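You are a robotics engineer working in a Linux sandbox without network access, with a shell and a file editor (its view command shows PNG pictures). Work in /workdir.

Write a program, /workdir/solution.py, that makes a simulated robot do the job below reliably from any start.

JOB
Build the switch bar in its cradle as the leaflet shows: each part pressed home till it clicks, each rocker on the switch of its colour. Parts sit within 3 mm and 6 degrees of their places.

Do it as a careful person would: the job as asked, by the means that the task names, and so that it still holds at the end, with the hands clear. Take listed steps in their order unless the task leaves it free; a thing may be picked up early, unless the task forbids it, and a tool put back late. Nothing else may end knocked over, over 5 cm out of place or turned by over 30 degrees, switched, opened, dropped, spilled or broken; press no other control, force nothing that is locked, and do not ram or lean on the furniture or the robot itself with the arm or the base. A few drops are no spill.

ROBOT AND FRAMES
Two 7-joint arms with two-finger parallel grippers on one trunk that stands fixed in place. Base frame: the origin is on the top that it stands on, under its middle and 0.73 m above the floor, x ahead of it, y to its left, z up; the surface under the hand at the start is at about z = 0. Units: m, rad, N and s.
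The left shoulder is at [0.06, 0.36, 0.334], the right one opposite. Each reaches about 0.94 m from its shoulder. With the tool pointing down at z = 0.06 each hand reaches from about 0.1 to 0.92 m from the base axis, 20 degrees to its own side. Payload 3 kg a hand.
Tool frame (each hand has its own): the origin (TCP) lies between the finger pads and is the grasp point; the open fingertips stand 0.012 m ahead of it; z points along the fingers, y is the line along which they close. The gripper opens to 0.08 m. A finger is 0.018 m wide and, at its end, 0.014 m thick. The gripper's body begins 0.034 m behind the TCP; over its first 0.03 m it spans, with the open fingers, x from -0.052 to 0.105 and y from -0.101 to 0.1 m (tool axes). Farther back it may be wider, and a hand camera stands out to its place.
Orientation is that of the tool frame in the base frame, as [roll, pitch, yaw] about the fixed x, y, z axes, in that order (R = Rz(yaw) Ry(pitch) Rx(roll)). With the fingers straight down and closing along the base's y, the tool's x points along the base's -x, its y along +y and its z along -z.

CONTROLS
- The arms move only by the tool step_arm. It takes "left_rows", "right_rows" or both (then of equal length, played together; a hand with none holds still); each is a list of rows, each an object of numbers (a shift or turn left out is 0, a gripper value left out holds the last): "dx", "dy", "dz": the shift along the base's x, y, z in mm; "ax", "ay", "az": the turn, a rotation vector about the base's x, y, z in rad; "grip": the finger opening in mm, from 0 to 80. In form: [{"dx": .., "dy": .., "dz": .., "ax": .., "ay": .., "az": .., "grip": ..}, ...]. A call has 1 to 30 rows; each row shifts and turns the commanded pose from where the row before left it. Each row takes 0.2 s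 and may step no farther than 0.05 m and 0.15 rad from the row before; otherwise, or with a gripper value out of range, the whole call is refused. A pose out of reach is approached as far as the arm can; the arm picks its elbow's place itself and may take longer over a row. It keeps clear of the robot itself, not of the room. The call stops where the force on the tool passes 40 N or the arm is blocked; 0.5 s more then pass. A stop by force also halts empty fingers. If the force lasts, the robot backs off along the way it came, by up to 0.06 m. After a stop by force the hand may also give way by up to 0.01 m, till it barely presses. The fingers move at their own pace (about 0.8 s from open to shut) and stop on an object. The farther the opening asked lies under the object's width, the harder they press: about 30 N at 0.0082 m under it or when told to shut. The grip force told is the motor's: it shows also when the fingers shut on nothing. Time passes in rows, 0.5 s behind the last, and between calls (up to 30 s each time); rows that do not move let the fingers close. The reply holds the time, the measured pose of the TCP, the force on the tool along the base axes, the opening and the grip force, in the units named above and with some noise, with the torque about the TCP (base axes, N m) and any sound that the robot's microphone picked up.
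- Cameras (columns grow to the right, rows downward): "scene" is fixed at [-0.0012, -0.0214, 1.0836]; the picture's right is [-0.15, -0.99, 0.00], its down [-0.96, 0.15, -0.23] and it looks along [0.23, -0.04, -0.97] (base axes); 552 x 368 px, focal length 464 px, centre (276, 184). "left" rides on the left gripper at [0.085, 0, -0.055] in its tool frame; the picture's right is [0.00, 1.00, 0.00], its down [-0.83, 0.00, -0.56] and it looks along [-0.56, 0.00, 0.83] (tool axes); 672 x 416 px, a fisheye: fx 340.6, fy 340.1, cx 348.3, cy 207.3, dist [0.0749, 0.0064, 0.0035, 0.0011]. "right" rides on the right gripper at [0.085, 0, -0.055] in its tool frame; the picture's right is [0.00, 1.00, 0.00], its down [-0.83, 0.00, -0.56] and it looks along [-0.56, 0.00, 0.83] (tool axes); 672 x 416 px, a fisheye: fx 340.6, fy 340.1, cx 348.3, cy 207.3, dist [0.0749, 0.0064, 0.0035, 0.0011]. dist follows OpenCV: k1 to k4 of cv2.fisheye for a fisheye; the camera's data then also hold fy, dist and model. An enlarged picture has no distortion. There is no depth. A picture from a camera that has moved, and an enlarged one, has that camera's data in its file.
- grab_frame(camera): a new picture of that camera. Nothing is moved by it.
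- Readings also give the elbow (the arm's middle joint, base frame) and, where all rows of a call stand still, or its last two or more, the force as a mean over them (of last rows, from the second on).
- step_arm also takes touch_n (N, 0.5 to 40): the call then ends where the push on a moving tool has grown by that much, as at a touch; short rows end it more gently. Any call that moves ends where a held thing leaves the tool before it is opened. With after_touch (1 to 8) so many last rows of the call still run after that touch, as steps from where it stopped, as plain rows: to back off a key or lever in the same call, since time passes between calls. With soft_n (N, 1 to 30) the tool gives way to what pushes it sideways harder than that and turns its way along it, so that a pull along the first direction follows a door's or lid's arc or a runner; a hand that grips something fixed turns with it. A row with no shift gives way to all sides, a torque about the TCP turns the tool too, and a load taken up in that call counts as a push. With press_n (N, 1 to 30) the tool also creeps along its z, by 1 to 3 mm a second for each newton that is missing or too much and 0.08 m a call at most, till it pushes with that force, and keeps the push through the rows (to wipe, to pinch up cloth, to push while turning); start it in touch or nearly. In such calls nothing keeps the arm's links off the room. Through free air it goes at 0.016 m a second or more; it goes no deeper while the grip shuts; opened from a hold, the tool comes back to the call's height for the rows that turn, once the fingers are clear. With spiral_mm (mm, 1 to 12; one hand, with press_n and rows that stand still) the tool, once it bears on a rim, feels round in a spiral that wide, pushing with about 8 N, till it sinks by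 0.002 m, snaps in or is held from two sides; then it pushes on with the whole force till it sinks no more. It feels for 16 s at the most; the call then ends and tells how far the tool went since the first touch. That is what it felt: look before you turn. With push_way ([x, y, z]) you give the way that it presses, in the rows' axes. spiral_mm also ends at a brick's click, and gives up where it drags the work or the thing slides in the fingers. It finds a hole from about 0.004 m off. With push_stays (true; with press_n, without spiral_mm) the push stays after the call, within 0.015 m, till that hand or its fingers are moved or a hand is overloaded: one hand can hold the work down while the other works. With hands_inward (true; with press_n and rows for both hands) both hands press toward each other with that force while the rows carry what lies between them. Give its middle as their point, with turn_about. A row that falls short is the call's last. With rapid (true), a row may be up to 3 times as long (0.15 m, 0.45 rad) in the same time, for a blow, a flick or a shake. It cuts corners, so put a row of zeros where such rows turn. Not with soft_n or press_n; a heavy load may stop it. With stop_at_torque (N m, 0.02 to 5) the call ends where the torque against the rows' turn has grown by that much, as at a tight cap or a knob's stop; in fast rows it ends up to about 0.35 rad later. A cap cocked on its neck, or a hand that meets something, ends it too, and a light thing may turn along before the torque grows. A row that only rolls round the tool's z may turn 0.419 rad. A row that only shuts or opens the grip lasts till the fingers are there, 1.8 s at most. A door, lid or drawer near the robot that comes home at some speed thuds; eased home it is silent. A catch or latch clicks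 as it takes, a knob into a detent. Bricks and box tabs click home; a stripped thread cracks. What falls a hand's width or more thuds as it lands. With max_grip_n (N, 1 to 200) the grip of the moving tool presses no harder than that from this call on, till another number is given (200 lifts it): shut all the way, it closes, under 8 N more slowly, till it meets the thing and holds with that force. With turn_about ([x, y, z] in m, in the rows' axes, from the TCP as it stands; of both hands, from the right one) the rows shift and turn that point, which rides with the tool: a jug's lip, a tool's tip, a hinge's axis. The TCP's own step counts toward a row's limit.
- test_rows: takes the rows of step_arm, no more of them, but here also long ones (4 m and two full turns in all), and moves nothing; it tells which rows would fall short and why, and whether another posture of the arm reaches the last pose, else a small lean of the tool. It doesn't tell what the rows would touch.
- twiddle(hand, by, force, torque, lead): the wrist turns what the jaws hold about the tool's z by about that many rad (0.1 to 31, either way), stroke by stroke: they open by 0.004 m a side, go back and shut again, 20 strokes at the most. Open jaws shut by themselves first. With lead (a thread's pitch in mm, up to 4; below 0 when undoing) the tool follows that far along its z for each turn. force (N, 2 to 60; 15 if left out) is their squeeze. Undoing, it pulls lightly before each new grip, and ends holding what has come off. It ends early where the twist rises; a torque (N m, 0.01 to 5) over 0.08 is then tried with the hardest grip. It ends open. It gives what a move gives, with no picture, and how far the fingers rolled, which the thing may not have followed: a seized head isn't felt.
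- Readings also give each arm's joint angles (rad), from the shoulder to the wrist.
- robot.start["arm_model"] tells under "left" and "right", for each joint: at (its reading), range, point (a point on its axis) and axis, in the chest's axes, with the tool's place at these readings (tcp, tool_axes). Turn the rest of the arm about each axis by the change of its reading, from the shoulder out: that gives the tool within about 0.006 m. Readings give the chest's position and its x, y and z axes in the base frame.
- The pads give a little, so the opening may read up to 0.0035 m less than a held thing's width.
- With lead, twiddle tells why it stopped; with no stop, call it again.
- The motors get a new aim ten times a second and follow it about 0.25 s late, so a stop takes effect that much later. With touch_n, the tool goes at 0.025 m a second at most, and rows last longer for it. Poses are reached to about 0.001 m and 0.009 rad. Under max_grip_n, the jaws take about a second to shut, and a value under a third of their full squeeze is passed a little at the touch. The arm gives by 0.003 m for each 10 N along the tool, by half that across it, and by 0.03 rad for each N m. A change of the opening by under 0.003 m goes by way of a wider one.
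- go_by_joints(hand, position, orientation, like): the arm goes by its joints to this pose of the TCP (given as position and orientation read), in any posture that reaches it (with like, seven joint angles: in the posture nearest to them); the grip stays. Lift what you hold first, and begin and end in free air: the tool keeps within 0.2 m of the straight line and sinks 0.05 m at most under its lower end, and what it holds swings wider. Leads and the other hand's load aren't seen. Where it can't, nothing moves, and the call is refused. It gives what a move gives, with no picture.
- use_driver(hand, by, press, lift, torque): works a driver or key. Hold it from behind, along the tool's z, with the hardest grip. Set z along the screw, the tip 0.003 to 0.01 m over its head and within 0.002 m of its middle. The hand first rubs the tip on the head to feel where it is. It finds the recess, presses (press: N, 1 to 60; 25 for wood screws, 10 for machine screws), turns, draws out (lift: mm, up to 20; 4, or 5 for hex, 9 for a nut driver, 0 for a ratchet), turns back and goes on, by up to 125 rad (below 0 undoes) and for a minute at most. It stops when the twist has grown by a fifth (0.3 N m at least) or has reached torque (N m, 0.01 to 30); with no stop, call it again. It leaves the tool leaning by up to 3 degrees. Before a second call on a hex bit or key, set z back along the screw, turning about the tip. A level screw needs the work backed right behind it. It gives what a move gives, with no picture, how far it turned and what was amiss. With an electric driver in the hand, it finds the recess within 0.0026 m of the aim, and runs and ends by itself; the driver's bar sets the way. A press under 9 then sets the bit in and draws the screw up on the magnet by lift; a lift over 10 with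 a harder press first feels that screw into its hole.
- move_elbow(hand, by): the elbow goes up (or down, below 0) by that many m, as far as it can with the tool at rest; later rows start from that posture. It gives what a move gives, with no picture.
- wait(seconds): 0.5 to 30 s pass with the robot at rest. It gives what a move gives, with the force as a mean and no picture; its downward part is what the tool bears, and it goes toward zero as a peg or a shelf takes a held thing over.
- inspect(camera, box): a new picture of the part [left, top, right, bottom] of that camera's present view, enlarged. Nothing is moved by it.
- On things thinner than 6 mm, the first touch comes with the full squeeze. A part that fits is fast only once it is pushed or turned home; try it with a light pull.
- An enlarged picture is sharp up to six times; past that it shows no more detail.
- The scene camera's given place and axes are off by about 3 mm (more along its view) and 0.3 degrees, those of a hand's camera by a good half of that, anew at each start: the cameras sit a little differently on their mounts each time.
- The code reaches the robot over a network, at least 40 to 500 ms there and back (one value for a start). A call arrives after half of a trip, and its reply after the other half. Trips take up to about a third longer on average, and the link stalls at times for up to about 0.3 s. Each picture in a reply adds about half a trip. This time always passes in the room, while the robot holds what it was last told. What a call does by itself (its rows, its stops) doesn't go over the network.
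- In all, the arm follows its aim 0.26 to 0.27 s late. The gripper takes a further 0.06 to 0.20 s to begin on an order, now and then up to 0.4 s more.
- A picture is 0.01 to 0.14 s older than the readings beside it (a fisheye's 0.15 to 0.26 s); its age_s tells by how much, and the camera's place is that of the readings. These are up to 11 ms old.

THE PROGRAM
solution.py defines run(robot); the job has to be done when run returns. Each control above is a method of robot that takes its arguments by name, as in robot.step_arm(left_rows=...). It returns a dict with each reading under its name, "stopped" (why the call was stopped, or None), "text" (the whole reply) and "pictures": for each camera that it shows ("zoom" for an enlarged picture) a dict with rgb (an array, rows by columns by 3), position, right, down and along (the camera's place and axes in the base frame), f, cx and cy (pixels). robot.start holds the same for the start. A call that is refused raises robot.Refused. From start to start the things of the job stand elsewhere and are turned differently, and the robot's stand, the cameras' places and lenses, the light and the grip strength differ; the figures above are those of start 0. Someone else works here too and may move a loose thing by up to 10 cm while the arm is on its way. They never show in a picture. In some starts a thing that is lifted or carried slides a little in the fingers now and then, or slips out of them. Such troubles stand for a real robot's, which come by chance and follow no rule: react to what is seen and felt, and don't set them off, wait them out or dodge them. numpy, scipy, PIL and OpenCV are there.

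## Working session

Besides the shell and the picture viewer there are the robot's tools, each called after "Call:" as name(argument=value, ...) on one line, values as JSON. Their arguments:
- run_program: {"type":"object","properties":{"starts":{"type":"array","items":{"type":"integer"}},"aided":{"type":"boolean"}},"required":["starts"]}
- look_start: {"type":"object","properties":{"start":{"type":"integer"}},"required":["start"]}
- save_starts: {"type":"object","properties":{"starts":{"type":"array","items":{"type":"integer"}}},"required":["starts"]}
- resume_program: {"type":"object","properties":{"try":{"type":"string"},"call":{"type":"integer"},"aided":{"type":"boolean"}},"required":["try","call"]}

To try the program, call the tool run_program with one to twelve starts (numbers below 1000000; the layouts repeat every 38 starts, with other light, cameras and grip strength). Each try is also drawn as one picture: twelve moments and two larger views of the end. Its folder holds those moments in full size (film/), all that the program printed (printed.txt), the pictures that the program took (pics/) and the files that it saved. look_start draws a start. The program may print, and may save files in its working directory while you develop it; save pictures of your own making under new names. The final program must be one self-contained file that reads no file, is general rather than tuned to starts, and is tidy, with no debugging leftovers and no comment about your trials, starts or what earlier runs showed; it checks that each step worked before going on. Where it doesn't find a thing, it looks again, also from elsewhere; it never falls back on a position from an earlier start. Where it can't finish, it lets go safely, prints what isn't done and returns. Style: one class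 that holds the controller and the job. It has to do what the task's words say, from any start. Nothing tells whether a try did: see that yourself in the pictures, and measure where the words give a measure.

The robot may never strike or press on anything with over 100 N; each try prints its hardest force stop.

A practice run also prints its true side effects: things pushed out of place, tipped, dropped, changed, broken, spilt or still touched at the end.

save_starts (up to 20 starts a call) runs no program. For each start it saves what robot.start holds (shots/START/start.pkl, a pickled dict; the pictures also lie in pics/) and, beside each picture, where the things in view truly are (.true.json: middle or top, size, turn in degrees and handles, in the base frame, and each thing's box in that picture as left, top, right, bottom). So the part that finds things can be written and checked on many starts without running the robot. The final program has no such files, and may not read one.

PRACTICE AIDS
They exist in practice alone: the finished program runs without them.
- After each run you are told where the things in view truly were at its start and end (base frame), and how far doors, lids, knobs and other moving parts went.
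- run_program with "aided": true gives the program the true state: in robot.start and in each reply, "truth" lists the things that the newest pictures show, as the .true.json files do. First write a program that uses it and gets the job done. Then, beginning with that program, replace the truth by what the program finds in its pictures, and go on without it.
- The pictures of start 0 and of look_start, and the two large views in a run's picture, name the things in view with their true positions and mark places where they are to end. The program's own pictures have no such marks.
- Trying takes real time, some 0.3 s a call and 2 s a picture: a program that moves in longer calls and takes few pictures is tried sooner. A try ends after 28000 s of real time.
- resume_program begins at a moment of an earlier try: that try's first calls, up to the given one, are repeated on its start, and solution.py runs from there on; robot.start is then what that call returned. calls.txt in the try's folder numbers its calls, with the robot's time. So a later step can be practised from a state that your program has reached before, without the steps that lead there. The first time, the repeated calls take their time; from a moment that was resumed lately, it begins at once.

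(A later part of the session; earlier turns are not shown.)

```bash
cd /workdir; wc -l src/*; cat src/a_head.py src/b_shapes.py src/c_parts.py
```

```text
   56 src/a_head.py
   85 src/b_shapes.py
   99 src/c_parts.py
  183 src/d_fit.py
  156 src/e_colour.py
   47 src/f_map.py
  145 src/g_plan.py
  411 src/h_job.py
 1182 total
"""Builds the switch bar in its cradle. Lengths are in mm and angles in rad; poses are 4 x 4 matrices."""
import functools
import itertools
from types import SimpleNamespace as Record

import cv2
import numpy as np
from scipy import ndimage
from scipy.optimize import least_squares
from scipy.spatial.transform import Rotation

X, Y, Z = np.eye(3)
DEG = np.pi / 180


# ---------------------------------------------------------------- poses

def frame(x=0.0, y=0.0, z=0.0, yaw=0.0):
    c, s = np.cos(yaw), np.sin(yaw)
    return np.array([[c, -s, 0, x], [s, c, 0, y], [0, 0, 1, z], [0, 0, 0, 1.0]])


def turn(vector, about=(0, 0, 0)):
    pose = np.eye(4)
    pose[:3, :3] = Rotation.from_rotvec(vector).as_matrix()
    pose[:3, 3] = about - pose[:3, :3] @ about
    return pose


def inverse(pose):
    return np.linalg.inv(pose)


def apply(pose, points):
    return np.asarray(points) @ pose[:3, :3].T + pose[:3, 3]


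def rotation_between(a, b):
    return Rotation.from_matrix(b[:3, :3] @ a[:3, :3].T).as_rotvec()


def heading(pose):
    return np.arctan2(pose[1, 0], pose[0, 0])


def wrap(angle, period=2 * np.pi):
    return (angle + period / 2) % period - period / 2


def unit(vectors):
    return vectors / np.maximum(np.linalg.norm(vectors, axis=-1, keepdims=True), 1e-9)


def ramp(value, zero, one):
    return np.clip((value - zero) / (one - zero), 0, 1)


# ---------------------------------------------------------------- shapes
# A shape has convex hulls, boxes that hide what lies behind them, and points along its edges. An edge point is a
# row of: the centre of its rounding, its direction, the normals of its two faces, and the rounding's radius.

def shape(edges=(), boxes=(), hulls=()):
    return Record(edges=np.reshape(edges, (-1, 13)), boxes=np.reshape(boxes, (-1, 2, 3)), hulls=list(hulls))


def join(*shapes):
    return shape(np.vstack([s.edges for s in shapes]), np.vstack([s.boxes for s in shapes]),
                 [hull for s in shapes for hull in s.hulls])


def moved(body, pose):
    """The shape at a pose that is turned by whole right angles."""
    edges = body.edges.copy()
    edges[:, :12] = (edges[:, :12].reshape(-1, 4, 3) @ pose[:3, :3].T).reshape(-1, 12)
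    edges[:, :3] += pose[:3, 3]
    return shape(edges, np.sort(apply(pose, body.boxes), axis=1), [apply(pose, hull) for hull in body.hulls])


def line(start, end, normal, other, rounding):
    start, end = np.asarray(start, float), np.asarray(end, float)
    length = np.linalg.norm(end - start)
    count = int(1.7 * np.sqrt(length))
    steps = np.linspace(1.2, length - 1.2, count) / length if length > 3.3 else []
    core = start - rounding * (normal + other)
    return [[*(core + t * (end - start)), *unit(end - start), *normal, *other, rounding] for t in steps]


def solid(x, y, z):
    """A box without edges to look for; each side is a range, or half a size about zero."""
    ranges = np.array([sorted(r) if np.ndim(r) else (-r, r) for r in (x, y, z)], float)
    return shape(boxes=ranges.T, hulls=[np.array(list(itertools.product(*ranges)))])


def frame_edges(x, y, z, rounding=0.6, keep=lambda normal, other: True):
    box, edges = solid(x, y, z).boxes[0], []
    for along, i, j in itertools.product(range(3), (0, 1), (0, 1)):
        a, b = (along + 1) % 3, (along + 2) % 3
        ends = box.copy()
        ends[:, a], ends[:, b] = box[i, a], box[j, b]
        normal, other = np.eye(3)[a] * (2 * i - 1), np.eye(3)[b] * (2 * j - 1)
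        if keep(normal, other):
            edges += line(*ends, normal, other, rounding)
    return shape(edges)


def block(x, y, z, rounding=0.6):
    return join(solid(x, y, z), frame_edges(x, y, z, rounding))


def outline(x, y, z):
    """A rectangle drawn on a face that looks up."""
    corners = solid(x, y, (z, z)).hulls[0][[0, 2, 6, 4, 0]]
    return shape([point for a, b in zip(corners, corners[1:]) for point in line(a, b, Z, Z, 0)])


def circle(count):
    angles = np.arange(count) * 2 * np.pi / count
    return np.c_[np.cos(angles), np.sin(angles), 0 * angles]


def spot(x, y, z, radius):
    return shape([[*(radius * r + (x, y, z)), *np.cross(Z, r), *Z, *Z, 0] for r in circle(14)])


def cylinder(radius, bottom, top, rounding=0.6):
    edges, rim = [], circle(int(4 * np.sqrt(radius)) * 2)
    for height, up, r in ((top, Z, rounding), (bottom, -Z, 0.4)):
        edges += [[*((radius - r) * n + height * Z - r * up), *np.cross(Z, n), *n, *up, r] for n in rim]
    for a, b in itertools.product((X, -X), (Y, -Y)):
        corner = radius * (a + b)
        edges += line(corner + bottom * Z, corner + (top - rounding) * Z, a, b, radius)
    rings = ((radius, bottom), (radius, top - rounding), (radius - 0.3 * rounding, top - 0.3 * rounding),
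             (radius - rounding, top))
    core = solid(0.68 * radius, 0.68 * radius, (bottom, top - 0.4 * rounding))
    return shape(edges, core.boxes, [np.vstack([r * rim + z * Z for r, z in rings])])


def walls(x, y, inner_x, inner_y, z):
    return join(*[solid((s * inner_x, s * x), y, z) for s in (-1, 1)],
                *[solid(x, (s * inner_y, s * y), z) for s in (-1, 1)])


def gripper(width, margin=0.0):
    """The gripper at this opening, in the tool's frame."""
    half, m = width / 2, margin
    fingers = [solid(x + m, (s * (half + inner - m), s * (half + outer + m)), (top, bottom + m))
               for s in (-1, 1) for x, inner, outer, top, bottom in
               ((9, 0, 14.5, -5.5, 12.3), (10, 7, 20, -12, -5.5), (10.5, 11, 25, -20, -12), (10.5, 12, 28, -34, -20))]
    return join(*fingers, solid(26, 101, (-110, -34)), solid((-52, 0), 45, (-110, -42)))


def cradle_shape():
    pieces = [block(107.7, 41.7, (0, 8.1), 0.5), solid(132, 12, (0, 7))]
    for s in (-1, 1):
        end = (s * 87.6, s * 93.6), 34.6, (8.1, 20.3)
        pieces += [solid(*end), frame_edges(*end, 0.4, lambda a, b: (a + b)[2] <= 0 or (a + b)[0] * s >= 0)]
        for t in (-1, 1):
            side = (s * 54.9, s * 87.6), (t * 28.6, t * 34.6), (8.1, 20.3)
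            pieces += [solid(*side), frame_edges(*side, 0.4, lambda a, b: (a + b)[0] * s <= 0 and (
                (a + b)[2] <= 0 or (a + b)[1] * t >= 0))]
    return join(*pieces)


def box_shape():
    return join(frame_edges(87, 28, (0, 26.3), 0.4), walls(87, 28, 84, 25, (0, 26)), solid(87, 28, (0, 3)),
                outline(84.6, 25.9, 26.3), outline(83.8, 25, 3.2), spot(-40, 0, 3.2, 4), spot(40, 0, 3.2, 4))


def grid_shape():
    return join(frame_edges(87, 25.1, (5.1, 9), 0.4), walls(87, 25, 70, 15, (5, 9)), spot(-79, 0, 9, 4),
                *[solid((x - 2, x + 2), 15, (5, 9)) for x in range(-48, 49, 24)],
                *[outline((x - 10.2, x + 10.2), 15.4, 9) for x in range(-60, 61, 24)],
                *[solid(83, (s * 21, s * 24.5), (0, 5)) for s in (-1, 1)])


def plate_shape():
    return join(frame_edges(88.9, 29.1, (0, 9), 0.5), walls(89, 29, 71.6, 18.6, (0, 9)), outline(71.6, 18.6, 9))


def module_shape(*peg):
    foot = frame_edges(9.6, 14.8, (2.5, 9), 0.3, lambda a, b: (a + b)[2] == 0)
    return join(block(11, 18, (9, 21.1), 1.0), solid(9.6, 14.8, (0, 9)), foot, *peg)


def strip_shape():
    return join(block(32, 4.5, (0, 15), 0.6), *[spot(x, 0, 15.3, 2.25) for x in range(-24, 25, 12)])


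# How each kind of part is handled. grip: the height of the middle of the faces that the fingers take. tips: how far
# the fingertips stay above its underside. play: how far the fingers open to let it go. force: what brings it home.
HANDLING = {"box": Record(grip=17, tips=7.7, play=10, force=12), "strip": Record(grip=10, tips=4.7, play=7, force=10),
            "grid": Record(grip=7, tips=1.7, play=6, force=10), "module": Record(grip=16, tips=11, play=10, force=16),
            "plate": Record(grip=4.5, tips=0.6, play=10, force=10), "cap": Record(grip=6, tips=1.4, play=10, force=7)}
REST_HEIGHT = 10


def part(name, kind, body, colour, seat, marks=(), tone=None, period=np.pi):
    """seat: its place along the bar and its height in the cradle. marks: points and their colours. tone: how much
    brighter than the table a colourless part is, as a logarithm. period: the turn that leaves it the same."""
    corners = np.vstack(body.hulls)
    low, high = corners.min(0), corners.max(0)
    return Record(name=name, kind=kind, body=body, colour=colour, seat=frame(seat[0], 0, seat[1]), marks=marks,
                  tone=tone, period=period, corners=corners, size=high - low, middle=(low + high) / 2,
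                  long=high[0] - low[0] > 100, handling=HANDLING.get(kind), pose=None, home=False)


def cradle_part():
    brackets = [((x, y, 20.3), "green") for x in (-90.6, 90.6) for y in (-20, 0, 20)]
    return part("cradle", "cradle", cradle_shape(), "plain", (0, 0), brackets)


def rest_part():
    bars = [solid((x - 4, x + 4), 32, (0, REST_HEIGHT)) for x in (-175, -45, 45, 175)]
    return part("rest", "rest", join(solid(179, 6, (0, 5)), *bars), "wood", (0, 0))


def leaflet_parts():
    """The parts in the order of the leaflet. The bar's x runs from the robot's left to its right."""
    switch, rocker = module_shape(block(3.1, 6, (20, 25.6), 0.9)), block(9.7, 14, (0, 11), 0.7)
    lever, holes = [((0, 0, 25.6), "plain")], [((0, y, 21), "dark") for y in (-8, 8)]
    screws = [((x, y, 15.3), "other") for x in (-24, 0, 24) for y in (-0.8, 0.8)]
    return [
        part("back box", "box", box_shape(), "plain", (0, 8), [((-40, 0, 3), "red"), ((40, 0, 3), "blue")], 0.4,
             2 * np.pi),
        part("red strip", "strip", strip_shape(), "red", (-40, 11), screws),
        part("blue strip", "strip", strip_shape(), "blue", (40, 11), screws),
        part("grid", "grid", grid_shape(), "plain", (0, 29), [((-79, 0, 9), "warm")], 0.0, 2 * np.pi),
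        part("pilot", "module", module_shape(cylinder(3.4, 21, 27.6, 2.8)), "plain", (-60, 29), tone=-0.3),
        part("red switch", "module", switch, "red", (-36, 29), lever),
        part("blue switch", "module", switch, "blue", (-12, 29), lever),
        part("dimmer", "module", module_shape(cylinder(3, 21, 28.7, 2.5)), "plain", (12, 29), tone=0.45),
        part("first outlet", "module", module_shape(), "plain", (36, 29), holes, 0.9),
        part("second outlet", "module", module_shape(), "plain", (60, 29), holes, 0.9),
        part("face plate", "plate", plate_shape(), "plain", (0, 38), tone=1.0),
        part("lens", "cap", cylinder(8, 0, 14, 5.6), "orange", (-60, 50), period=0),
        part("red rocker", "cap", rocker, "red", (-36, 50)),
        part("blue rocker", "cap", rocker, "blue", (-12, 50)),
        part("knob", "cap", cylinder(9.9, 0, 15.1, 0.5), "plain", (12, 50), tone=0.75, period=0),
    ]
```

```bash
cd /workdir; cat src/d_fit.py src/e_colour.py
```

```text
# ---------------------------------------------------------------- fitting shapes to the edges in a picture

def project(view, points):
    seen = (points - view.camera[:3, 3]) @ view.camera[:3, :3]
    return seen[..., :2] / np.maximum(seen[..., 2:], 1.0) * view.focal + view.centre


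def on_level(view, pixels, height):
    pixels = np.asarray(pixels, float)
    rays = np.concatenate([(pixels - view.centre) / view.focal, np.ones(pixels.shape[:-1] + (1,))], -1)
    rays, eye = rays @ view.camera[:3, :3].T, view.camera[:3, 3]
    return eye + rays * (height - eye[2]) / np.minimum(rays[..., 2:], -1e-3)


def hidden(points, eye, boxes):
    """Which points have a box between them and the eye."""
    with np.errstate(divide="ignore", invalid="ignore"):
        way = (eye - points)[:, None]
        a, b = (boxes[:, 0] + 0.4 - points[:, None]) / way, (boxes[:, 1] - 0.4 - points[:, None]) / way
    enter, leave = np.minimum(a, b).max(-1), np.maximum(a, b).min(-1)
    return ((leave > np.maximum(enter, 0)) & (enter < 1)).any(-1)


def edge_points(view, body, pose, others=()):
    """The shape's edge points that the view shows, in the shape's frame, with their normals in the picture."""
    core, along, normal, other = (body.edges[:, i:i + 3] for i in (0, 3, 6, 9))
    rounding, eye = body.edges[:, 12], apply(inverse(pose), view.camera[:3, 3])
    sight = unit(eye - core)
    first, second = (normal * sight).sum(1), (other * sight).sum(1)
    outer = (first > 0) != (second > 0)
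    inner = (np.minimum(first, second) > 0.15) & (rounding < 2)
    side = unit(np.cross(along, sight))
    side *= np.sign((side * (normal + other)).sum(1, keepdims=True))
    points = core + rounding[:, None] * np.where(outer[:, None], side, unit(normal + other))
    keep = (outer | inner) & (np.abs((along * sight).sum(1)) < 0.96) & ~hidden(points, eye, body.boxes)
    for thing, place in [(view.gripper, view.tool), *others]:
        into = inverse(place)
        keep &= ~hidden(apply(into @ pose, points), apply(into, view.camera[:3, 3]), thing.boxes)
    pixels = project(view, apply(pose, points))
    keep &= ((pixels > 4) & (pixels < np.array(view.rgb.shape[1::-1]) - 5)).all(1)
    tangent = unit(project(view, apply(pose, points + 0.1 * along)) - pixels)
    depth = apply(inverse(view.camera) @ pose, points)[:, 2]
    return Record(points=points[keep], pixels=pixels[keep], across=tangent[keep, ::-1] * (1, -1),
                  scale=view.focal / depth[keep], weight=np.where(outer | (rounding == 0), 1, 0.5)[keep],
                  index=np.flatnonzero(keep))


def edge_strength(view, found, reach, step):
    """How strong an edge lies at each offset (in steps, out to reach) across each edge point, from 0 to 1."""
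    offsets = np.arange(-round(reach / step), round(reach / step) + 1) * step
    across = found.across * found.scale[:, None]
    profile = 0
    for aside in (-0.6, -0.3, 0, 0.3, 0.6):
        at = (found.pixels + aside * across[:, ::-1] * (1, -1))[:, None] + offsets[:, None] * across[:, None]
        profile += cv2.remap(view.log, at.astype(np.float32), None, cv2.INTER_LINEAR, borderMode=cv2.BORDER_REPLICATE)
    blur = max(1.0, 1.1 / (step * np.median(found.scale)))
    slope = ndimage.gaussian_filter1d(profile / 5, blur, axis=1, order=1, mode="nearest") * blur * 2.5
    grey = slope.mean(-1, keepdims=True)
    strength = np.sqrt(0.3 * grey[..., 0] ** 2 + 1.5 * ((slope - grey) ** 2).sum(-1))
    return offsets, strength / (strength + 0.07)


def search(view, body, pose, slides, reach, turns, others=()):
    """The best of the given turned poses, each slid by up to reach along two directions of the base frame."""
    step, best = max(0.3, reach / 14), (-1.0, pose)
    shifts = np.array(list(itertools.product(np.arange(-14, 15) * step, repeat=2)))
    shifts = shifts[np.linalg.norm(shifts, axis=1) <= reach] @ np.array(slides)
    for turned in turns:
        found = edge_points(view, body, turned, others)
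        if len(found.points) < 12:
            continue
        offsets, strength = edge_strength(view, found, reach + step, step / 2)
        strength = ndimage.maximum_filter1d(strength, 3, axis=1)
        world = apply(turned, found.points)
        motion = np.stack([((project(view, world + d) - found.pixels) * found.across).sum(1) for d in (X, Y, Z)], 1)
        index = np.rint(shifts @ motion.T / found.scale / (step / 2)).astype(int) + len(offsets) // 2
        score = strength[np.arange(len(world)), np.clip(index, 0, len(offsets) - 1)] @ found.weight
        score /= found.weight.sum()
        if score.max() > best[0]:
            best = score.max(), frame(*shifts[score.argmax()]) @ turned
    return best


def nearest_edges(view, body, pose, reach, others=()):
    """Pairs each edge point with the picture's most likely edge near it."""
    found = edge_points(view, body, pose, others)
    if not len(found.points):
        return None
    step = reach / 12
    offsets, strength = edge_strength(view, found, 2 * reach, step)
    left, middle, right = strength[:, :-2], strength[:, 1:-1], strength[:, 2:]
    merit = middle * (middle >= left) * (middle >= right) * np.exp(-0.5 * (offsets[1:-1] / reach) ** 2)
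    pick = np.arange(len(merit)), merit.argmax(1)
    bend = np.minimum(left[pick] - 2 * middle[pick] + right[pick], -1e-6)
    found.offset = offsets[1:-1][pick[1]] + step * np.clip((left[pick] - right[pick]) / (2 * bend), -0.5, 0.5)
    found.target = found.pixels + found.across * (found.offset * found.scale)[:, None]
    found.merit = merit[pick]
    return found


def misfit(view, pose, pairs):
    """How far each edge point lies from its edge in the picture."""
    return ((project(view, apply(pose, pairs.points)) - pairs.target) * pairs.across).sum(1) / pairs.scale


def refine(views, body, pose, freedom, others=()):
    """Fits the pose to the edges in the views. Freedom tells how far it may shift along and turn about the base axes.

    Gives the pose and how well the edges agree with it, from 0 to 1.
    """
    spread, state = np.array(freedom, float), np.zeros(6)
    free, middle = np.flatnonzero(spread), apply(pose, body.edges[:, :3].mean(0))

    def place(values):
        return frame(*values[:3]) @ turn(values[3:], middle) @ pose

    def errors(values):
        return np.concatenate([misfit(view, place(values), pairs) for view, pairs in paired])

    for reach in (1.2, 0.8, 0.5, 0.4):
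        paired = [(view, nearest_edges(view, body, place(state), reach, others)) for view in views]
        paired = [(view, pairs) for view, pairs in paired if pairs]
        if not paired:
            return pose, 0.0
        weight = np.concatenate([pairs.weight for _, pairs in paired])
        merit = np.concatenate([pairs.merit for _, pairs in paired])
        error = errors(state)
        slope = np.stack([errors(state + np.eye(6)[i] * spread[i] / 100) - error for i in free], 1) * 100
        change = np.zeros(len(free))
        for _ in range(6):
            trust = weight * merit ** 2 / (1 + ((error + slope @ change) / (0.35 * reach)) ** 2) / 0.3 ** 2
            change = -np.linalg.solve(slope.T * trust @ slope + np.eye(len(free)),
                                      slope.T * trust @ error + state[free] / spread[free])
        state[free] += change * spread[free]
    agreement = (weight * ramp(merit, 0.1, 0.4) * np.exp(-0.5 * (errors(state) / 0.35) ** 2)).sum() / weight.sum()
    return place(state), agreement


def from_camera(view, camera):
    return Record(**{**vars(view), "camera": camera})


def camera_correction(views, body, pose):
    """The shift and turn of the camera on its hand that make the views of a thing on the table agree.

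    Also gives the thing's pose and the misfit that is left.
    """
    paired = []
    for view in views:
        _, seen = search(view, body, pose, (X, Y), 7, [pose @ frame(yaw=a * DEG) for a in (-1, 0, 1)])
        for _ in range(3):
            seen, _ = refine([view], body, seen, [3, 3, 3, 0.01, 0.01, 0.01])
        paired.append((view, nearest_edges(view, body, seen, 0.4)))
    paired = [(view, pairs) for view, pairs in paired if pairs]

    def unpack(values):
        return frame(*values[:3]) @ turn(values[3:6] / 400), pose @ frame(*values[6:8], 0, values[8] / 100)

    def errors(values):
        correction, place = unpack(values)
        return np.concatenate([misfit(from_camera(view, view.camera @ correction), place, pairs) * pairs.merit
                               * pairs.weight for view, pairs in paired] + [values * np.repeat([0.1, 0.5, 0], 3)])

    fit = least_squares(errors, least_squares(errors, np.zeros(9)).x, loss="cauchy", f_scale=0.1)
    return *unpack(fit.x), np.median(np.abs(fit.fun))


HELD = [2, 0.3, 2, 0.02, 0.1, 0.01]


def in_hand(view):
    """The view in the tool's frame."""
    return Record(**{**vars(view), "camera": inverse(view.tool) @ view.camera, "tool": np.eye(4)})


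def held_pose(view, body, grip):
    """A held thing's pose in the tool's frame: near the known one, unless the picture clearly shows another."""
    view = in_hand(view)
    near, kept = refine([view], body, grip, HELD)
    _, slid = search(view, body, grip, (X, Z), 7, [turn(Y * a * DEG) @ grip for a in range(-12, 13, 3)])
    slid, agreement = refine([view], body, slid, HELD)
    return slid if agreement > kept + 0.08 else near

# ---------------------------------------------------------------- finding parts by colour and outline

WOOD = np.array([0.45, -0.41])


def chroma(view):
    return np.dstack([view.log[..., 0] - view.log[..., 1], view.log[..., 2] - view.log[..., 1]])


def colour_cast(views):
    """How far the table's colour in these pictures lies from that of wood in white light."""
    tints = np.vstack([chroma(view)[::4, ::4].reshape(-1, 2) for view in views])
    return np.median(tints[np.linalg.norm(tints - WOOD, axis=1) < 0.28], axis=0) - WOOD


def colour_maps(view, cast):
    """For each colour, how likely each pixel has it; also each pixel's brightness against the table round it."""
    a, b = cv2.GaussianBlur(chroma(view) - cast.astype(np.float32), (0, 0), 0.8).transpose(2, 0, 1)
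    redness, warmth, light = a + 1.15 * b, a - b, view.log.mean(-1)
    wood = ramp(np.abs(redness), 0.3, 0.2) * ramp(warmth, 0.36, 0.52)
    span = 22 * view.focal / view.camera[2, 3]

    def table(values):
        small = cv2.resize(np.dstack([values * wood, wood + 1e-6]), None, fx=1 / 8, fy=1 / 8,
                           interpolation=cv2.INTER_AREA)
        near = cv2.GaussianBlur(small, (0, 0), span / 8) + 0.01 * small.mean((0, 1))
        return cv2.resize(near[..., 0] / near[..., 1], values.shape[::-1])

    glow = np.exp(view.log[..., 0]) - np.exp(view.log[..., 2] - cast[1] + cast[0]).astype(np.float32)
    orange = np.maximum(ramp(glow / table(glow), 1.3, 1.7), ramp(warmth - table(warmth), 0.45, 0.75))
    orange *= ramp(redness, 0.45, 0.25) * ramp(a, 0.45, 0.6)
    tone = light - table(light)
    bare = ramp(np.abs(redness), 0.3, 0.2) * ramp(warmth, 0.3, 0.46) * ramp(tone, -0.75, -0.55)
    return dict(wood=wood * (1 - orange), bare=bare * (1 - orange), tone=tone, orange=orange,
                red=ramp(redness, 0.25, 0.45) * ramp(a, 0.25, 0.4), blue=ramp(warmth, -0.15, -0.35),
                green=ramp(a + 0.5 * b, -0.06, -0.16) * ramp(b, 0.25, 0.1), warm=ramp(warmth, 0.4, 0.7),
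                plain=ramp(warmth, 0.55, 0.38) * ramp(warmth, -0.3, -0.15))


def silhouette(view, body, pose, size=None, origin=0, scale=1.0):
    mask = np.zeros(size or view.rgb.shape[:2], np.uint8)
    for hull in body.hulls:
        pixels = ((project(view, apply(pose, hull)) + 0.5) * scale - 0.5 - origin).clip(-2e4, 2e4)
        cv2.fillConvexPoly(mask, cv2.convexHull(np.rint(pixels * 16).astype(np.int32)), 1, shift=4)
    return mask


def sample(view, image, points):
    pixels = project(view, points).astype(np.float32).reshape(1, -1, 2)
    return cv2.remap(image.astype(np.float32), pixels, None, cv2.INTER_LINEAR, borderMode=cv2.BORDER_REPLICATE)[0]


def grown(mask, pixels):
    return cv2.dilate(mask, cv2.getStructuringElement(cv2.MORPH_ELLIPSE, (2 * max(1, round(pixels)) + 1,) * 2))


def unhidden(view, others=()):
    """The pixels that neither the hand nor one of the other things covers."""
    mask = silhouette(view, shape(hulls=gripper(view.width, 1.5).hulls[:8]), view.tool)
    for body, pose in others:
        mask |= silhouette(view, body, pose)
    return 1 - mask


def outline_matches(view, thing, lies, near=None, radius=None):
    """Poses at which the thing's silhouette covers a patch of its colour, near a place or anywhere in the view."""
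    reach, height = np.linalg.norm(thing.size) / 2, apply(lies[0], thing.middle)[2]
    aim = on_level(view, view.centre, height) if near is None else np.r_[near[:2], height]
    grain = max(2.0, reach / 28) if near is None else max(0.9, reach / 45)
    scale = np.linalg.norm(aim - view.camera[:3, 3]) / view.focal / grain
    own = np.where(view.free, view.maps[thing.colour], 0.4).astype(np.float32)
    own = cv2.resize(own, None, fx=scale, fy=scale, interpolation=cv2.INTER_AREA)
    pad, half = int(1.15 * reach / grain + 5), max(own.shape) // 2 if near is None else int(radius / grain) + 1
    cell = np.rint((project(view, aim) + 0.5) * scale - 0.5) if near is not None else np.array(own.shape[::-1]) // 2
    patch = cv2.warpAffine(own, np.float32(np.c_[np.eye(2), half + pad - cell]), (2 * (half + pad) + 1,) * 2,
                           flags=cv2.INTER_NEAREST, borderValue=0.4)
    seed, scores, poses = on_level(view, (cell + 0.5) / scale - 0.5, height), [], []
    count = (36 if reach > 30 else 16) * (1 if near is None else 2)
    for lie in lies:
        period = min(thing.period, np.pi) if abs(lie[2, 2]) > 0.99 else 2 * np.pi
        for yaw in np.arange(0, max(period - 0.01, 0.01), 2 * np.pi / count):
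            turned = frame(yaw=yaw) @ lie
            poses.append(frame(*(seed - apply(turned, thing.middle))[:2]) @ turned)
            mask = silhouette(view, thing.body, poses[-1], (2 * pad + 1,) * 2, cell - pad, scale)
            ring = grown(mask, 2.5) - mask
            template = mask / max(mask.sum(), 1) - ring / max(ring.sum(), 1)
            scores.append(cv2.matchTemplate(patch, template.astype(np.float32), cv2.TM_CCORR))
    best, which, found = np.max(scores, 0), np.argmax(scores, 0), []
    for row, column in np.argwhere((best == ndimage.maximum_filter(best, 15)) & (best > 0.2)):
        shift = on_level(view, (cell + (column - half, row - half) + 0.5) / scale - 0.5, height) - seed
        found.append((best[row, column], frame(*shift) @ poses[which[row, column]]))
    return sorted(found, key=lambda match: -match[0])


def marks_seen(view, thing, pose):
    """How well the thing's dots, screws or holes show where they belong; a half for those out of sight."""
    if not thing.marks:
        return 1.0
    points = np.array([point for point, _ in thing.marks], float)
    world, eye = apply(pose, points), view.camera[:3, 3]
    face = np.median(sample(view, view.maps["tone"], apply(pose, circle(8) * 7 + points.mean(0))))
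    maps = dict(view.maps, dark=ramp(face - view.maps["tone"], 0.1, 0.45), other=1 - view.maps[thing.colour])
    shown = [sample(view, maps[colour], point)[0] for point, (_, colour) in zip(world, thing.marks)]
    pixels = project(view, world)
    unseen = (hidden(points + 0.5 * Z, apply(inverse(pose), eye), thing.body.boxes) | (pixels < 0).any(1)
              | (pixels >= view.rgb.shape[1::-1]).any(1) | (sample(view, view.free, world) < 0.5))
    return np.where(unseen, 0.5, shown).mean()


def likeness(view, thing, pose, agreement):
    """How surely the picture shows this thing at this pose, from 0 to 1."""
    per_mm = view.focal / np.linalg.norm(pose[:3, 3] - view.camera[:3, 3])
    mask, free = silhouette(view, thing.body, pose), view.free
    inside, ring = (mask & free) > 0, ((grown(mask, 4 * per_mm) - grown(mask, per_mm)) & free) > 0
    corners = project(view, apply(pose, np.vstack(thing.body.hulls)))
    whole = ((corners > 0) & (corners < view.rgb.shape[1::-1])).all(1).mean() * inside.sum() / max(mask.sum(), 1)
    if inside.sum() < 20 or ring.sum() < 20:
        return 0.0
    own = view.maps[thing.colour]
    filled = 0.6 if thing.kind == "strip" else 0.8
    score = ramp(own[inside].mean() - 0.6 * own[ring].mean(), 0.1, filled) * (0.15 + 0.85 * agreement)
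    score *= (0.6 + 0.4 * whole) * (0.4 + 0.6 * marks_seen(view, thing, pose))
    score *= 0.3 + 0.7 * ramp(view.maps["wood"][ring].mean(), 0, 0.5)
    if thing.tone is not None:
        tone = np.percentile(view.maps["tone"][inside], 70)
        score *= 0.2 + 0.8 * np.exp(-0.5 * ((tone - thing.tone) / 0.42) ** 2)
    return score


def settle(view, thing, pose, others=()):
    """Brings a rough pose onto the picture's edges. Gives the likeness and the pose."""
    reach, middle = np.linalg.norm(thing.size) / 2, apply(pose, thing.middle)
    round_now = thing.period == 0 and abs(pose[2, 2]) > 0.99
    yaws = [0] if round_now else np.arange(-4, 5) * min(3 * DEG, 1.3 / reach)
    _, pose = search(view, thing.body, pose, (X, Y), 3 + reach / 25, [turn(Z * a, middle) @ pose for a in yaws], others)
    pose, agreement = refine([view], thing.body, pose, [3, 3, 0, 0, 0, 0 if round_now else 0.1], others)
    if thing.period > np.pi:
        pose = max(pose, pose @ frame(yaw=np.pi), key=lambda p: marks_seen(view, thing, p))
    return likeness(view, thing, pose, agreement), pose


def sighting(view, thing, lies, near, radius):
    """The likeness and pose of the thing's best match in the view near a place."""
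    rough = [match for lie in lies for match in outline_matches(view, thing, [lie], near, radius)[:1]]
    rough = [pose for score, pose in rough if score > max(match[0] for match in rough) - 0.2]
    return max([settle(view, thing, pose) for pose in rough] + [(0.0, None)], key=lambda match: match[0])


def sightings(views, thing, lies, most):
    """The likeliest places of the thing anywhere in the views, best first, as likeness and pose."""
    rough = [(score, pose, view) for view in views for score, pose in outline_matches(view, thing, lies)]
    rough.sort(key=lambda match: -match[0])
    found = [sighting(view, thing, lies, apply(pose, thing.middle), 9) for _, pose, view in rough[:most]]
    return sorted((match for match in found if match[0] > 0), key=lambda match: -match[0])
```

```bash
cd /workdir; cat src/f_map.py src/g_plan.py
```

```text
# ---------------------------------------------------------------- a map of heights, with a cell for each mm

MAP_CORNER, MAP_CELLS = np.array([-120, -700]), (900, 1400)
LOOSE_HEIGHT, LEAFLET_HEIGHT, LEAFLET_SLOPE = 30, 270, np.tan(62 * DEG)


def height_map(things):
    heights = np.zeros(MAP_CELLS, np.float32)
    for hull in sorted((apply(pose, h) for body, pose in things for h in body.hulls), key=lambda h: h[:, 2].max()):
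        cells = np.rint((hull[:, :2] - MAP_CORNER)[:, ::-1] * 16).astype(np.int32)
        cv2.fillConvexPoly(heights, cv2.convexHull(cells), float(hull[:, 2].max()), shift=4)
    return heights


def heights_under(heights, points):
    cells = np.clip(np.rint(points[..., :2] - MAP_CORNER).astype(int), 0, np.array(MAP_CELLS) - 1)
    return heights[cells[..., 0], cells[..., 1]]


def overlap(heights, points, pose):
    """How far the deepest of the points lies under the map's surface."""
    world = apply(pose, points)
    return (heights_under(heights, world) - world[:, 2]).max()


def clutter_map(views, known):
    """The heights of all that isn't bare table or a known thing. What runs on far away is taken for a leaflet."""
    seen = np.zeros(MAP_CELLS + (2,), np.uint8)
    for view in views:
        explained = grown(np.max([silhouette(view, *thing) for thing in known], 0), 4 * view.focal / view.camera[2, 3])
        layers = np.dstack([(view.maps["bare"] > 0.5) | explained, view.free]) * view.free[..., None]
        pixels = np.array([[0, 0], [0, 600], [600, 600], [600, 0]], np.float32)
        cells = np.float32(on_level(view, pixels, 0)[:, 1::-1] - MAP_CORNER[::-1])
        seen |= cv2.warpPerspective(layers, cv2.getPerspectiveTransform(pixels, cells), MAP_CELLS[::-1],
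                                    flags=cv2.INTER_NEAREST)
    bare, shown = seen[..., 0], seen[..., 1]
    patches, _ = ndimage.label(1 - grown(1 - bare, 3))
    other = grown(1 - grown(np.uint8(patches == np.bincount(patches[patches > 0]).argmax()), 6), 3)
    rows = np.arange(MAP_CELLS[0])[:, None]
    since = np.maximum.accumulate(np.where(other, -1, rows))
    until = np.minimum.accumulate(np.where(other, MAP_CELLS[0], rows)[::-1])[::-1]
    leaflet = (since > 0) & (until - since > 120) & (np.take_along_axis(shown, np.minimum(since + 15, rows[-1]), 0) > 0)
    leaflet = cv2.morphologyEx(np.uint8(leaflet), cv2.MORPH_OPEN, np.ones((1, 31), np.uint8))
    slope = np.minimum((rows - since) * LEAFLET_SLOPE, LEAFLET_HEIGHT)
    return (other * np.where(leaflet, slope, LOOSE_HEIGHT)).astype(np.float32)


# ---------------------------------------------------------------- ways and grasps

FEET = {"left": np.array([60.0, 360, 0]), "right": np.array([60.0, -360, 0])}
EASY_TWIST = {"left": -np.pi / 4, "right": np.pi / 4}
POSTS = (FEET["left"][:2], 97), (FEET["right"][:2], 97), ((0, 0), 30)
WRIST_POINTS = np.vstack([circle(12) * 50 - z * Z for z in (120, 190, 260)])
DOWN = np.diag([-1.0, 1, -1, 1])
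MOUNT = frame(85, 0, -55) @ turn(-34.2 * DEG * Y) @ frame(yaw=np.pi / 2)
PITCH_RANGE = -26 * DEG, 45 * DEG


def lattice(body):
    """Points spread through the shape's boxes."""
    points = []
    for low, high in body.boxes:
        spacing = max(5, np.linalg.norm(high - low) / 18)
        points += itertools.product(*(np.linspace(a, b, int((b - a) / spacing) + 2) for a, b in zip(low, high)))
    return np.array(points)


@functools.lru_cache(maxsize=None)
def hand_points(width):
    return lattice(join(gripper(width), solid((26, 105), 28, (-110, -42))))


def arm_terms(hand, pose):
    """A tool pose as its distance, bearing and height from the arm's foot, the wrist's twist and the tool's swing."""
    x, y, z = pose[:3, 3] - FEET[hand]
    swing = unit(np.cross(-Z, pose[:3, 2])) * np.arccos(np.clip(-pose[2, 2], -1, 1))
    yaw, bearing = heading(turn(-swing) @ pose @ DOWN), np.arctan2(y, x)
    return np.r_[np.hypot(x, y), bearing, z, wrap(yaw - bearing - EASY_TWIST[hand]), apply(frame(yaw=-yaw), swing)[:2]]


def arm_pose(hand, terms):
    distance, bearing, z, twist, *swing = terms
    place = FEET[hand] + (distance * np.cos(bearing), distance * np.sin(bearing), z)
    return frame(*place, twist + bearing + EASY_TWIST[hand]) @ turn([*swing, 0]) @ DOWN


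def strain(hand, pose):
    """How awkward a tool pose is for the arm: 0 at ease, 10 at about its limits."""
    wrist = apply(pose, -207 * Z)
    shoulder = FEET[hand] + 334 * Z - wrist
    span = np.hypot(shoulder @ pose[:3, 2], np.linalg.norm(np.cross(shoulder, pose[:3, 2])) - 88)
    points = np.vstack([apply(pose, hand_points(60)), apply(pose, WRIST_POINTS)])[:, :2]
    gap = min(np.linalg.norm(points - place, axis=1).min() - radius for place, radius in POSTS)
    excess = (335 - span) / 130, (span - 565) / 150, (50 - gap) / 50, (abs(arm_terms(hand, pose)[3]) - 1.9) / 0.95
    return 10 * sum(max(0, share) ** 4 for share in excess)


def way(hand, start, goal, points, heights):
    """Poses along an arc round the arm's foot, lifted so that the tool's points stay over the map's surface."""
    a, b = arm_terms(hand, start), arm_terms(hand, goal)
    out, bearing, up, twist, *swing = b - a
    count = max(np.linalg.norm([out, bearing * max(a[0], b[0]), up]) / 15,
                np.linalg.norm([twist + bearing, *swing]) / 0.09)
    poses = [arm_pose(hand, terms) for terms in np.linspace(a, b, int(count) + 2)]
    lifts = ndimage.maximum_filter1d([max(0.0, overlap(heights, points, pose)) for pose in poses], 5)
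    steps = np.arange(len(poses))
    lifts = (lifts - 12 * np.abs(steps - steps[:, None])).max(1)
    return [frame(z=lift) @ pose for lift, pose in zip(lifts, poses)]


def thinned(poses):
    return [poses[round(i)] for i in np.linspace(0, len(poses) - 1, min(len(poses), 13))]


def upright(pose):
    return pose[2, 2] > 0.97


def twins(thing, pose, steps=2):
    """The poses at which the thing looks the same; a round one is turned in so many steps."""
    count = round(2 * np.pi / thing.period) if thing.period else steps
    return [pose @ frame(yaw=2 * np.pi * i / count) for i in range(count)]


def resting_lies(thing):
    """The ways that the thing can lie on the table."""
    turns = [0 * X] if thing.long else [0 * X, X * np.pi / 2, Y * np.pi / 2, X * np.pi]
    return [frame(z=-apply(turn(t), thing.corners)[:, 2].min()) @ turn(t) for t in turns[:1]] + (
        [frame(z=REST_HEIGHT)] if thing.kind in ("grid", "plate") else [])


def stances(thing, pose):
    """The poses that the thing may have between the shut fingers, and how far it has to turn to get there."""
    if thing.period:
        middle = apply(pose, thing.middle)
        return [(turn(Z * skew * DEG, middle) @ pose, skew) for skew in ([0] if thing.long else [0, -15, 15, -30, 30])]
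    if abs(pose[2, 2]) > 0.97:
        return [(pose @ frame(yaw=spin * DEG), 0) for spin in range(0, 180, 15)]
    return [(pose @ frame(yaw=np.arctan2(pose[2, 1], pose[2, 0])), 0)]


def grasps(thing, pose):
    """The ways to take the thing where it lies. A fitting grasp is one that can also put it into the bar; one that
    rights it can roll it so far that it ends nearer to upright when it is set down."""
    across = [(0, 3.6, True)] if thing.kind == "grid" else [(1, thing.size[1], True)]
    if thing.period and not thing.long:
        across.append((0, thing.size[0], False))
    floor = pose[2, 3] + thing.handling.tips if upright(pose) else apply(pose, thing.corners)[:, 2].min() + 1.4
    leans = [(0, 0)] + [(s * a, -s * b) for s in (-1, 1) for a, b in ((7, 0), (9, 7)) if thing.kind == "plate"]
    for (lying, skew), (axis, width, fitting), side in itertools.product(stances(thing, pose), across, (-1, 1)):
        closing, middle = side * lying[:3, axis], apply(lying, thing.handling.grip * Z)
        if abs(closing[2]) > 0.55:
            continue
        level = frame(*middle, np.arctan2(-closing[0], closing[1]))
        tipped = np.arctan2(lying[:3, 2] @ level[:3, 0], lying[2, 2])
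        pitches = [np.clip(tipped, *PITCH_RANGE)] if thing.long else np.array([0, -8, 8, -16, 16, -26, 26, 45]) * DEG
        span = width / np.cos(skew * DEG) + 18 * np.tan(abs(skew) * DEG)
        for pitch, (lean, aside), room in itertools.product(pitches, leans, (3,) if thing.kind == "grid" else (6, 3)):
            dip = 12.3 * np.cos(pitch) + 9 * abs(np.sin(pitch))
            tool = level @ turn(X * lean * DEG) @ turn(Y * pitch) @ DOWN
            tool = tool @ frame(z=min(0, (middle[2] - floor - dip) / np.cos(pitch)))
            wanted = -tipped if abs(tipped) < 2.1 else -np.sign(pitch or 1) * (np.pi / 2 + min(0, abs(tipped) - np.pi))
            roll = np.clip(pitch + wanted, *PITCH_RANGE) - pitch
            rights = abs(wanted - roll) < 0.38
            yield Record(pose=lying, level=level, tool=frame(*level[:3, 1] * aside) @ tool, grip=inverse(tool) @ lying,
                         width=width, opening=round(min(80, span + 2 * (room + abs(aside)))), pitch=pitch,
                         roll=roll if rights else 0.0, rights=rights, skew=skew,
                         fitting=fitting and upright(pose) and not skew and abs(pitch - tipped) < 20 * DEG,
                         cost=((pitch - tipped * upright(pose)) / DEG / 16) ** 2 * (1 if upright(pose) else 0.2)
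                         + (abs(lean) + abs(aside) + abs(skew)) / 5 + (6 - room) / 2)


def vantage_points(hand, point, headroom):
    """Tool poses that show a point from four sides, as far as the arm has room, and how awkward they are."""
    options, chosen, total = [], [], 0
    for yaw, pitch in itertools.product(np.arange(12) * 30 * DEG, np.array([-10, 10, 30, 50]) * DEG):
        tool = frame(*point, yaw) @ turn(Y * pitch) @ frame(z=100) @ DOWN
        lift = max(0, overlap(headroom, hand_points(80), tool))
        tool = frame(z=lift) @ tool
        options.append((strain(hand, tool) + lift / 15 + 3 * pitch, tool, unit(apply(tool, MOUNT[:3, 3]) - point)))
    for _ in range(4):
        costs = [cost + sum(25 * ramp(sight @ other[2], 0.4, 1) ** 2 for other in chosen) for cost, _, sight in options]
        chosen, total = chosen + [options[np.argmin(costs)]], total + min(costs)
    return total, sorted((tool for _, tool, _ in chosen), key=lambda tool: arm_terms(hand, tool)[3])


def crowding(maps, width, tool):
    """How near the hand comes to other things: 0 well clear, 10 at a touch."""
    return sum(weight * np.clip(overlap(heights, hand_points(width), tool), 0, most)
               for heights, weight, most in zip(maps, (6, 1, 0.3), (30, 4, 4)))
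```

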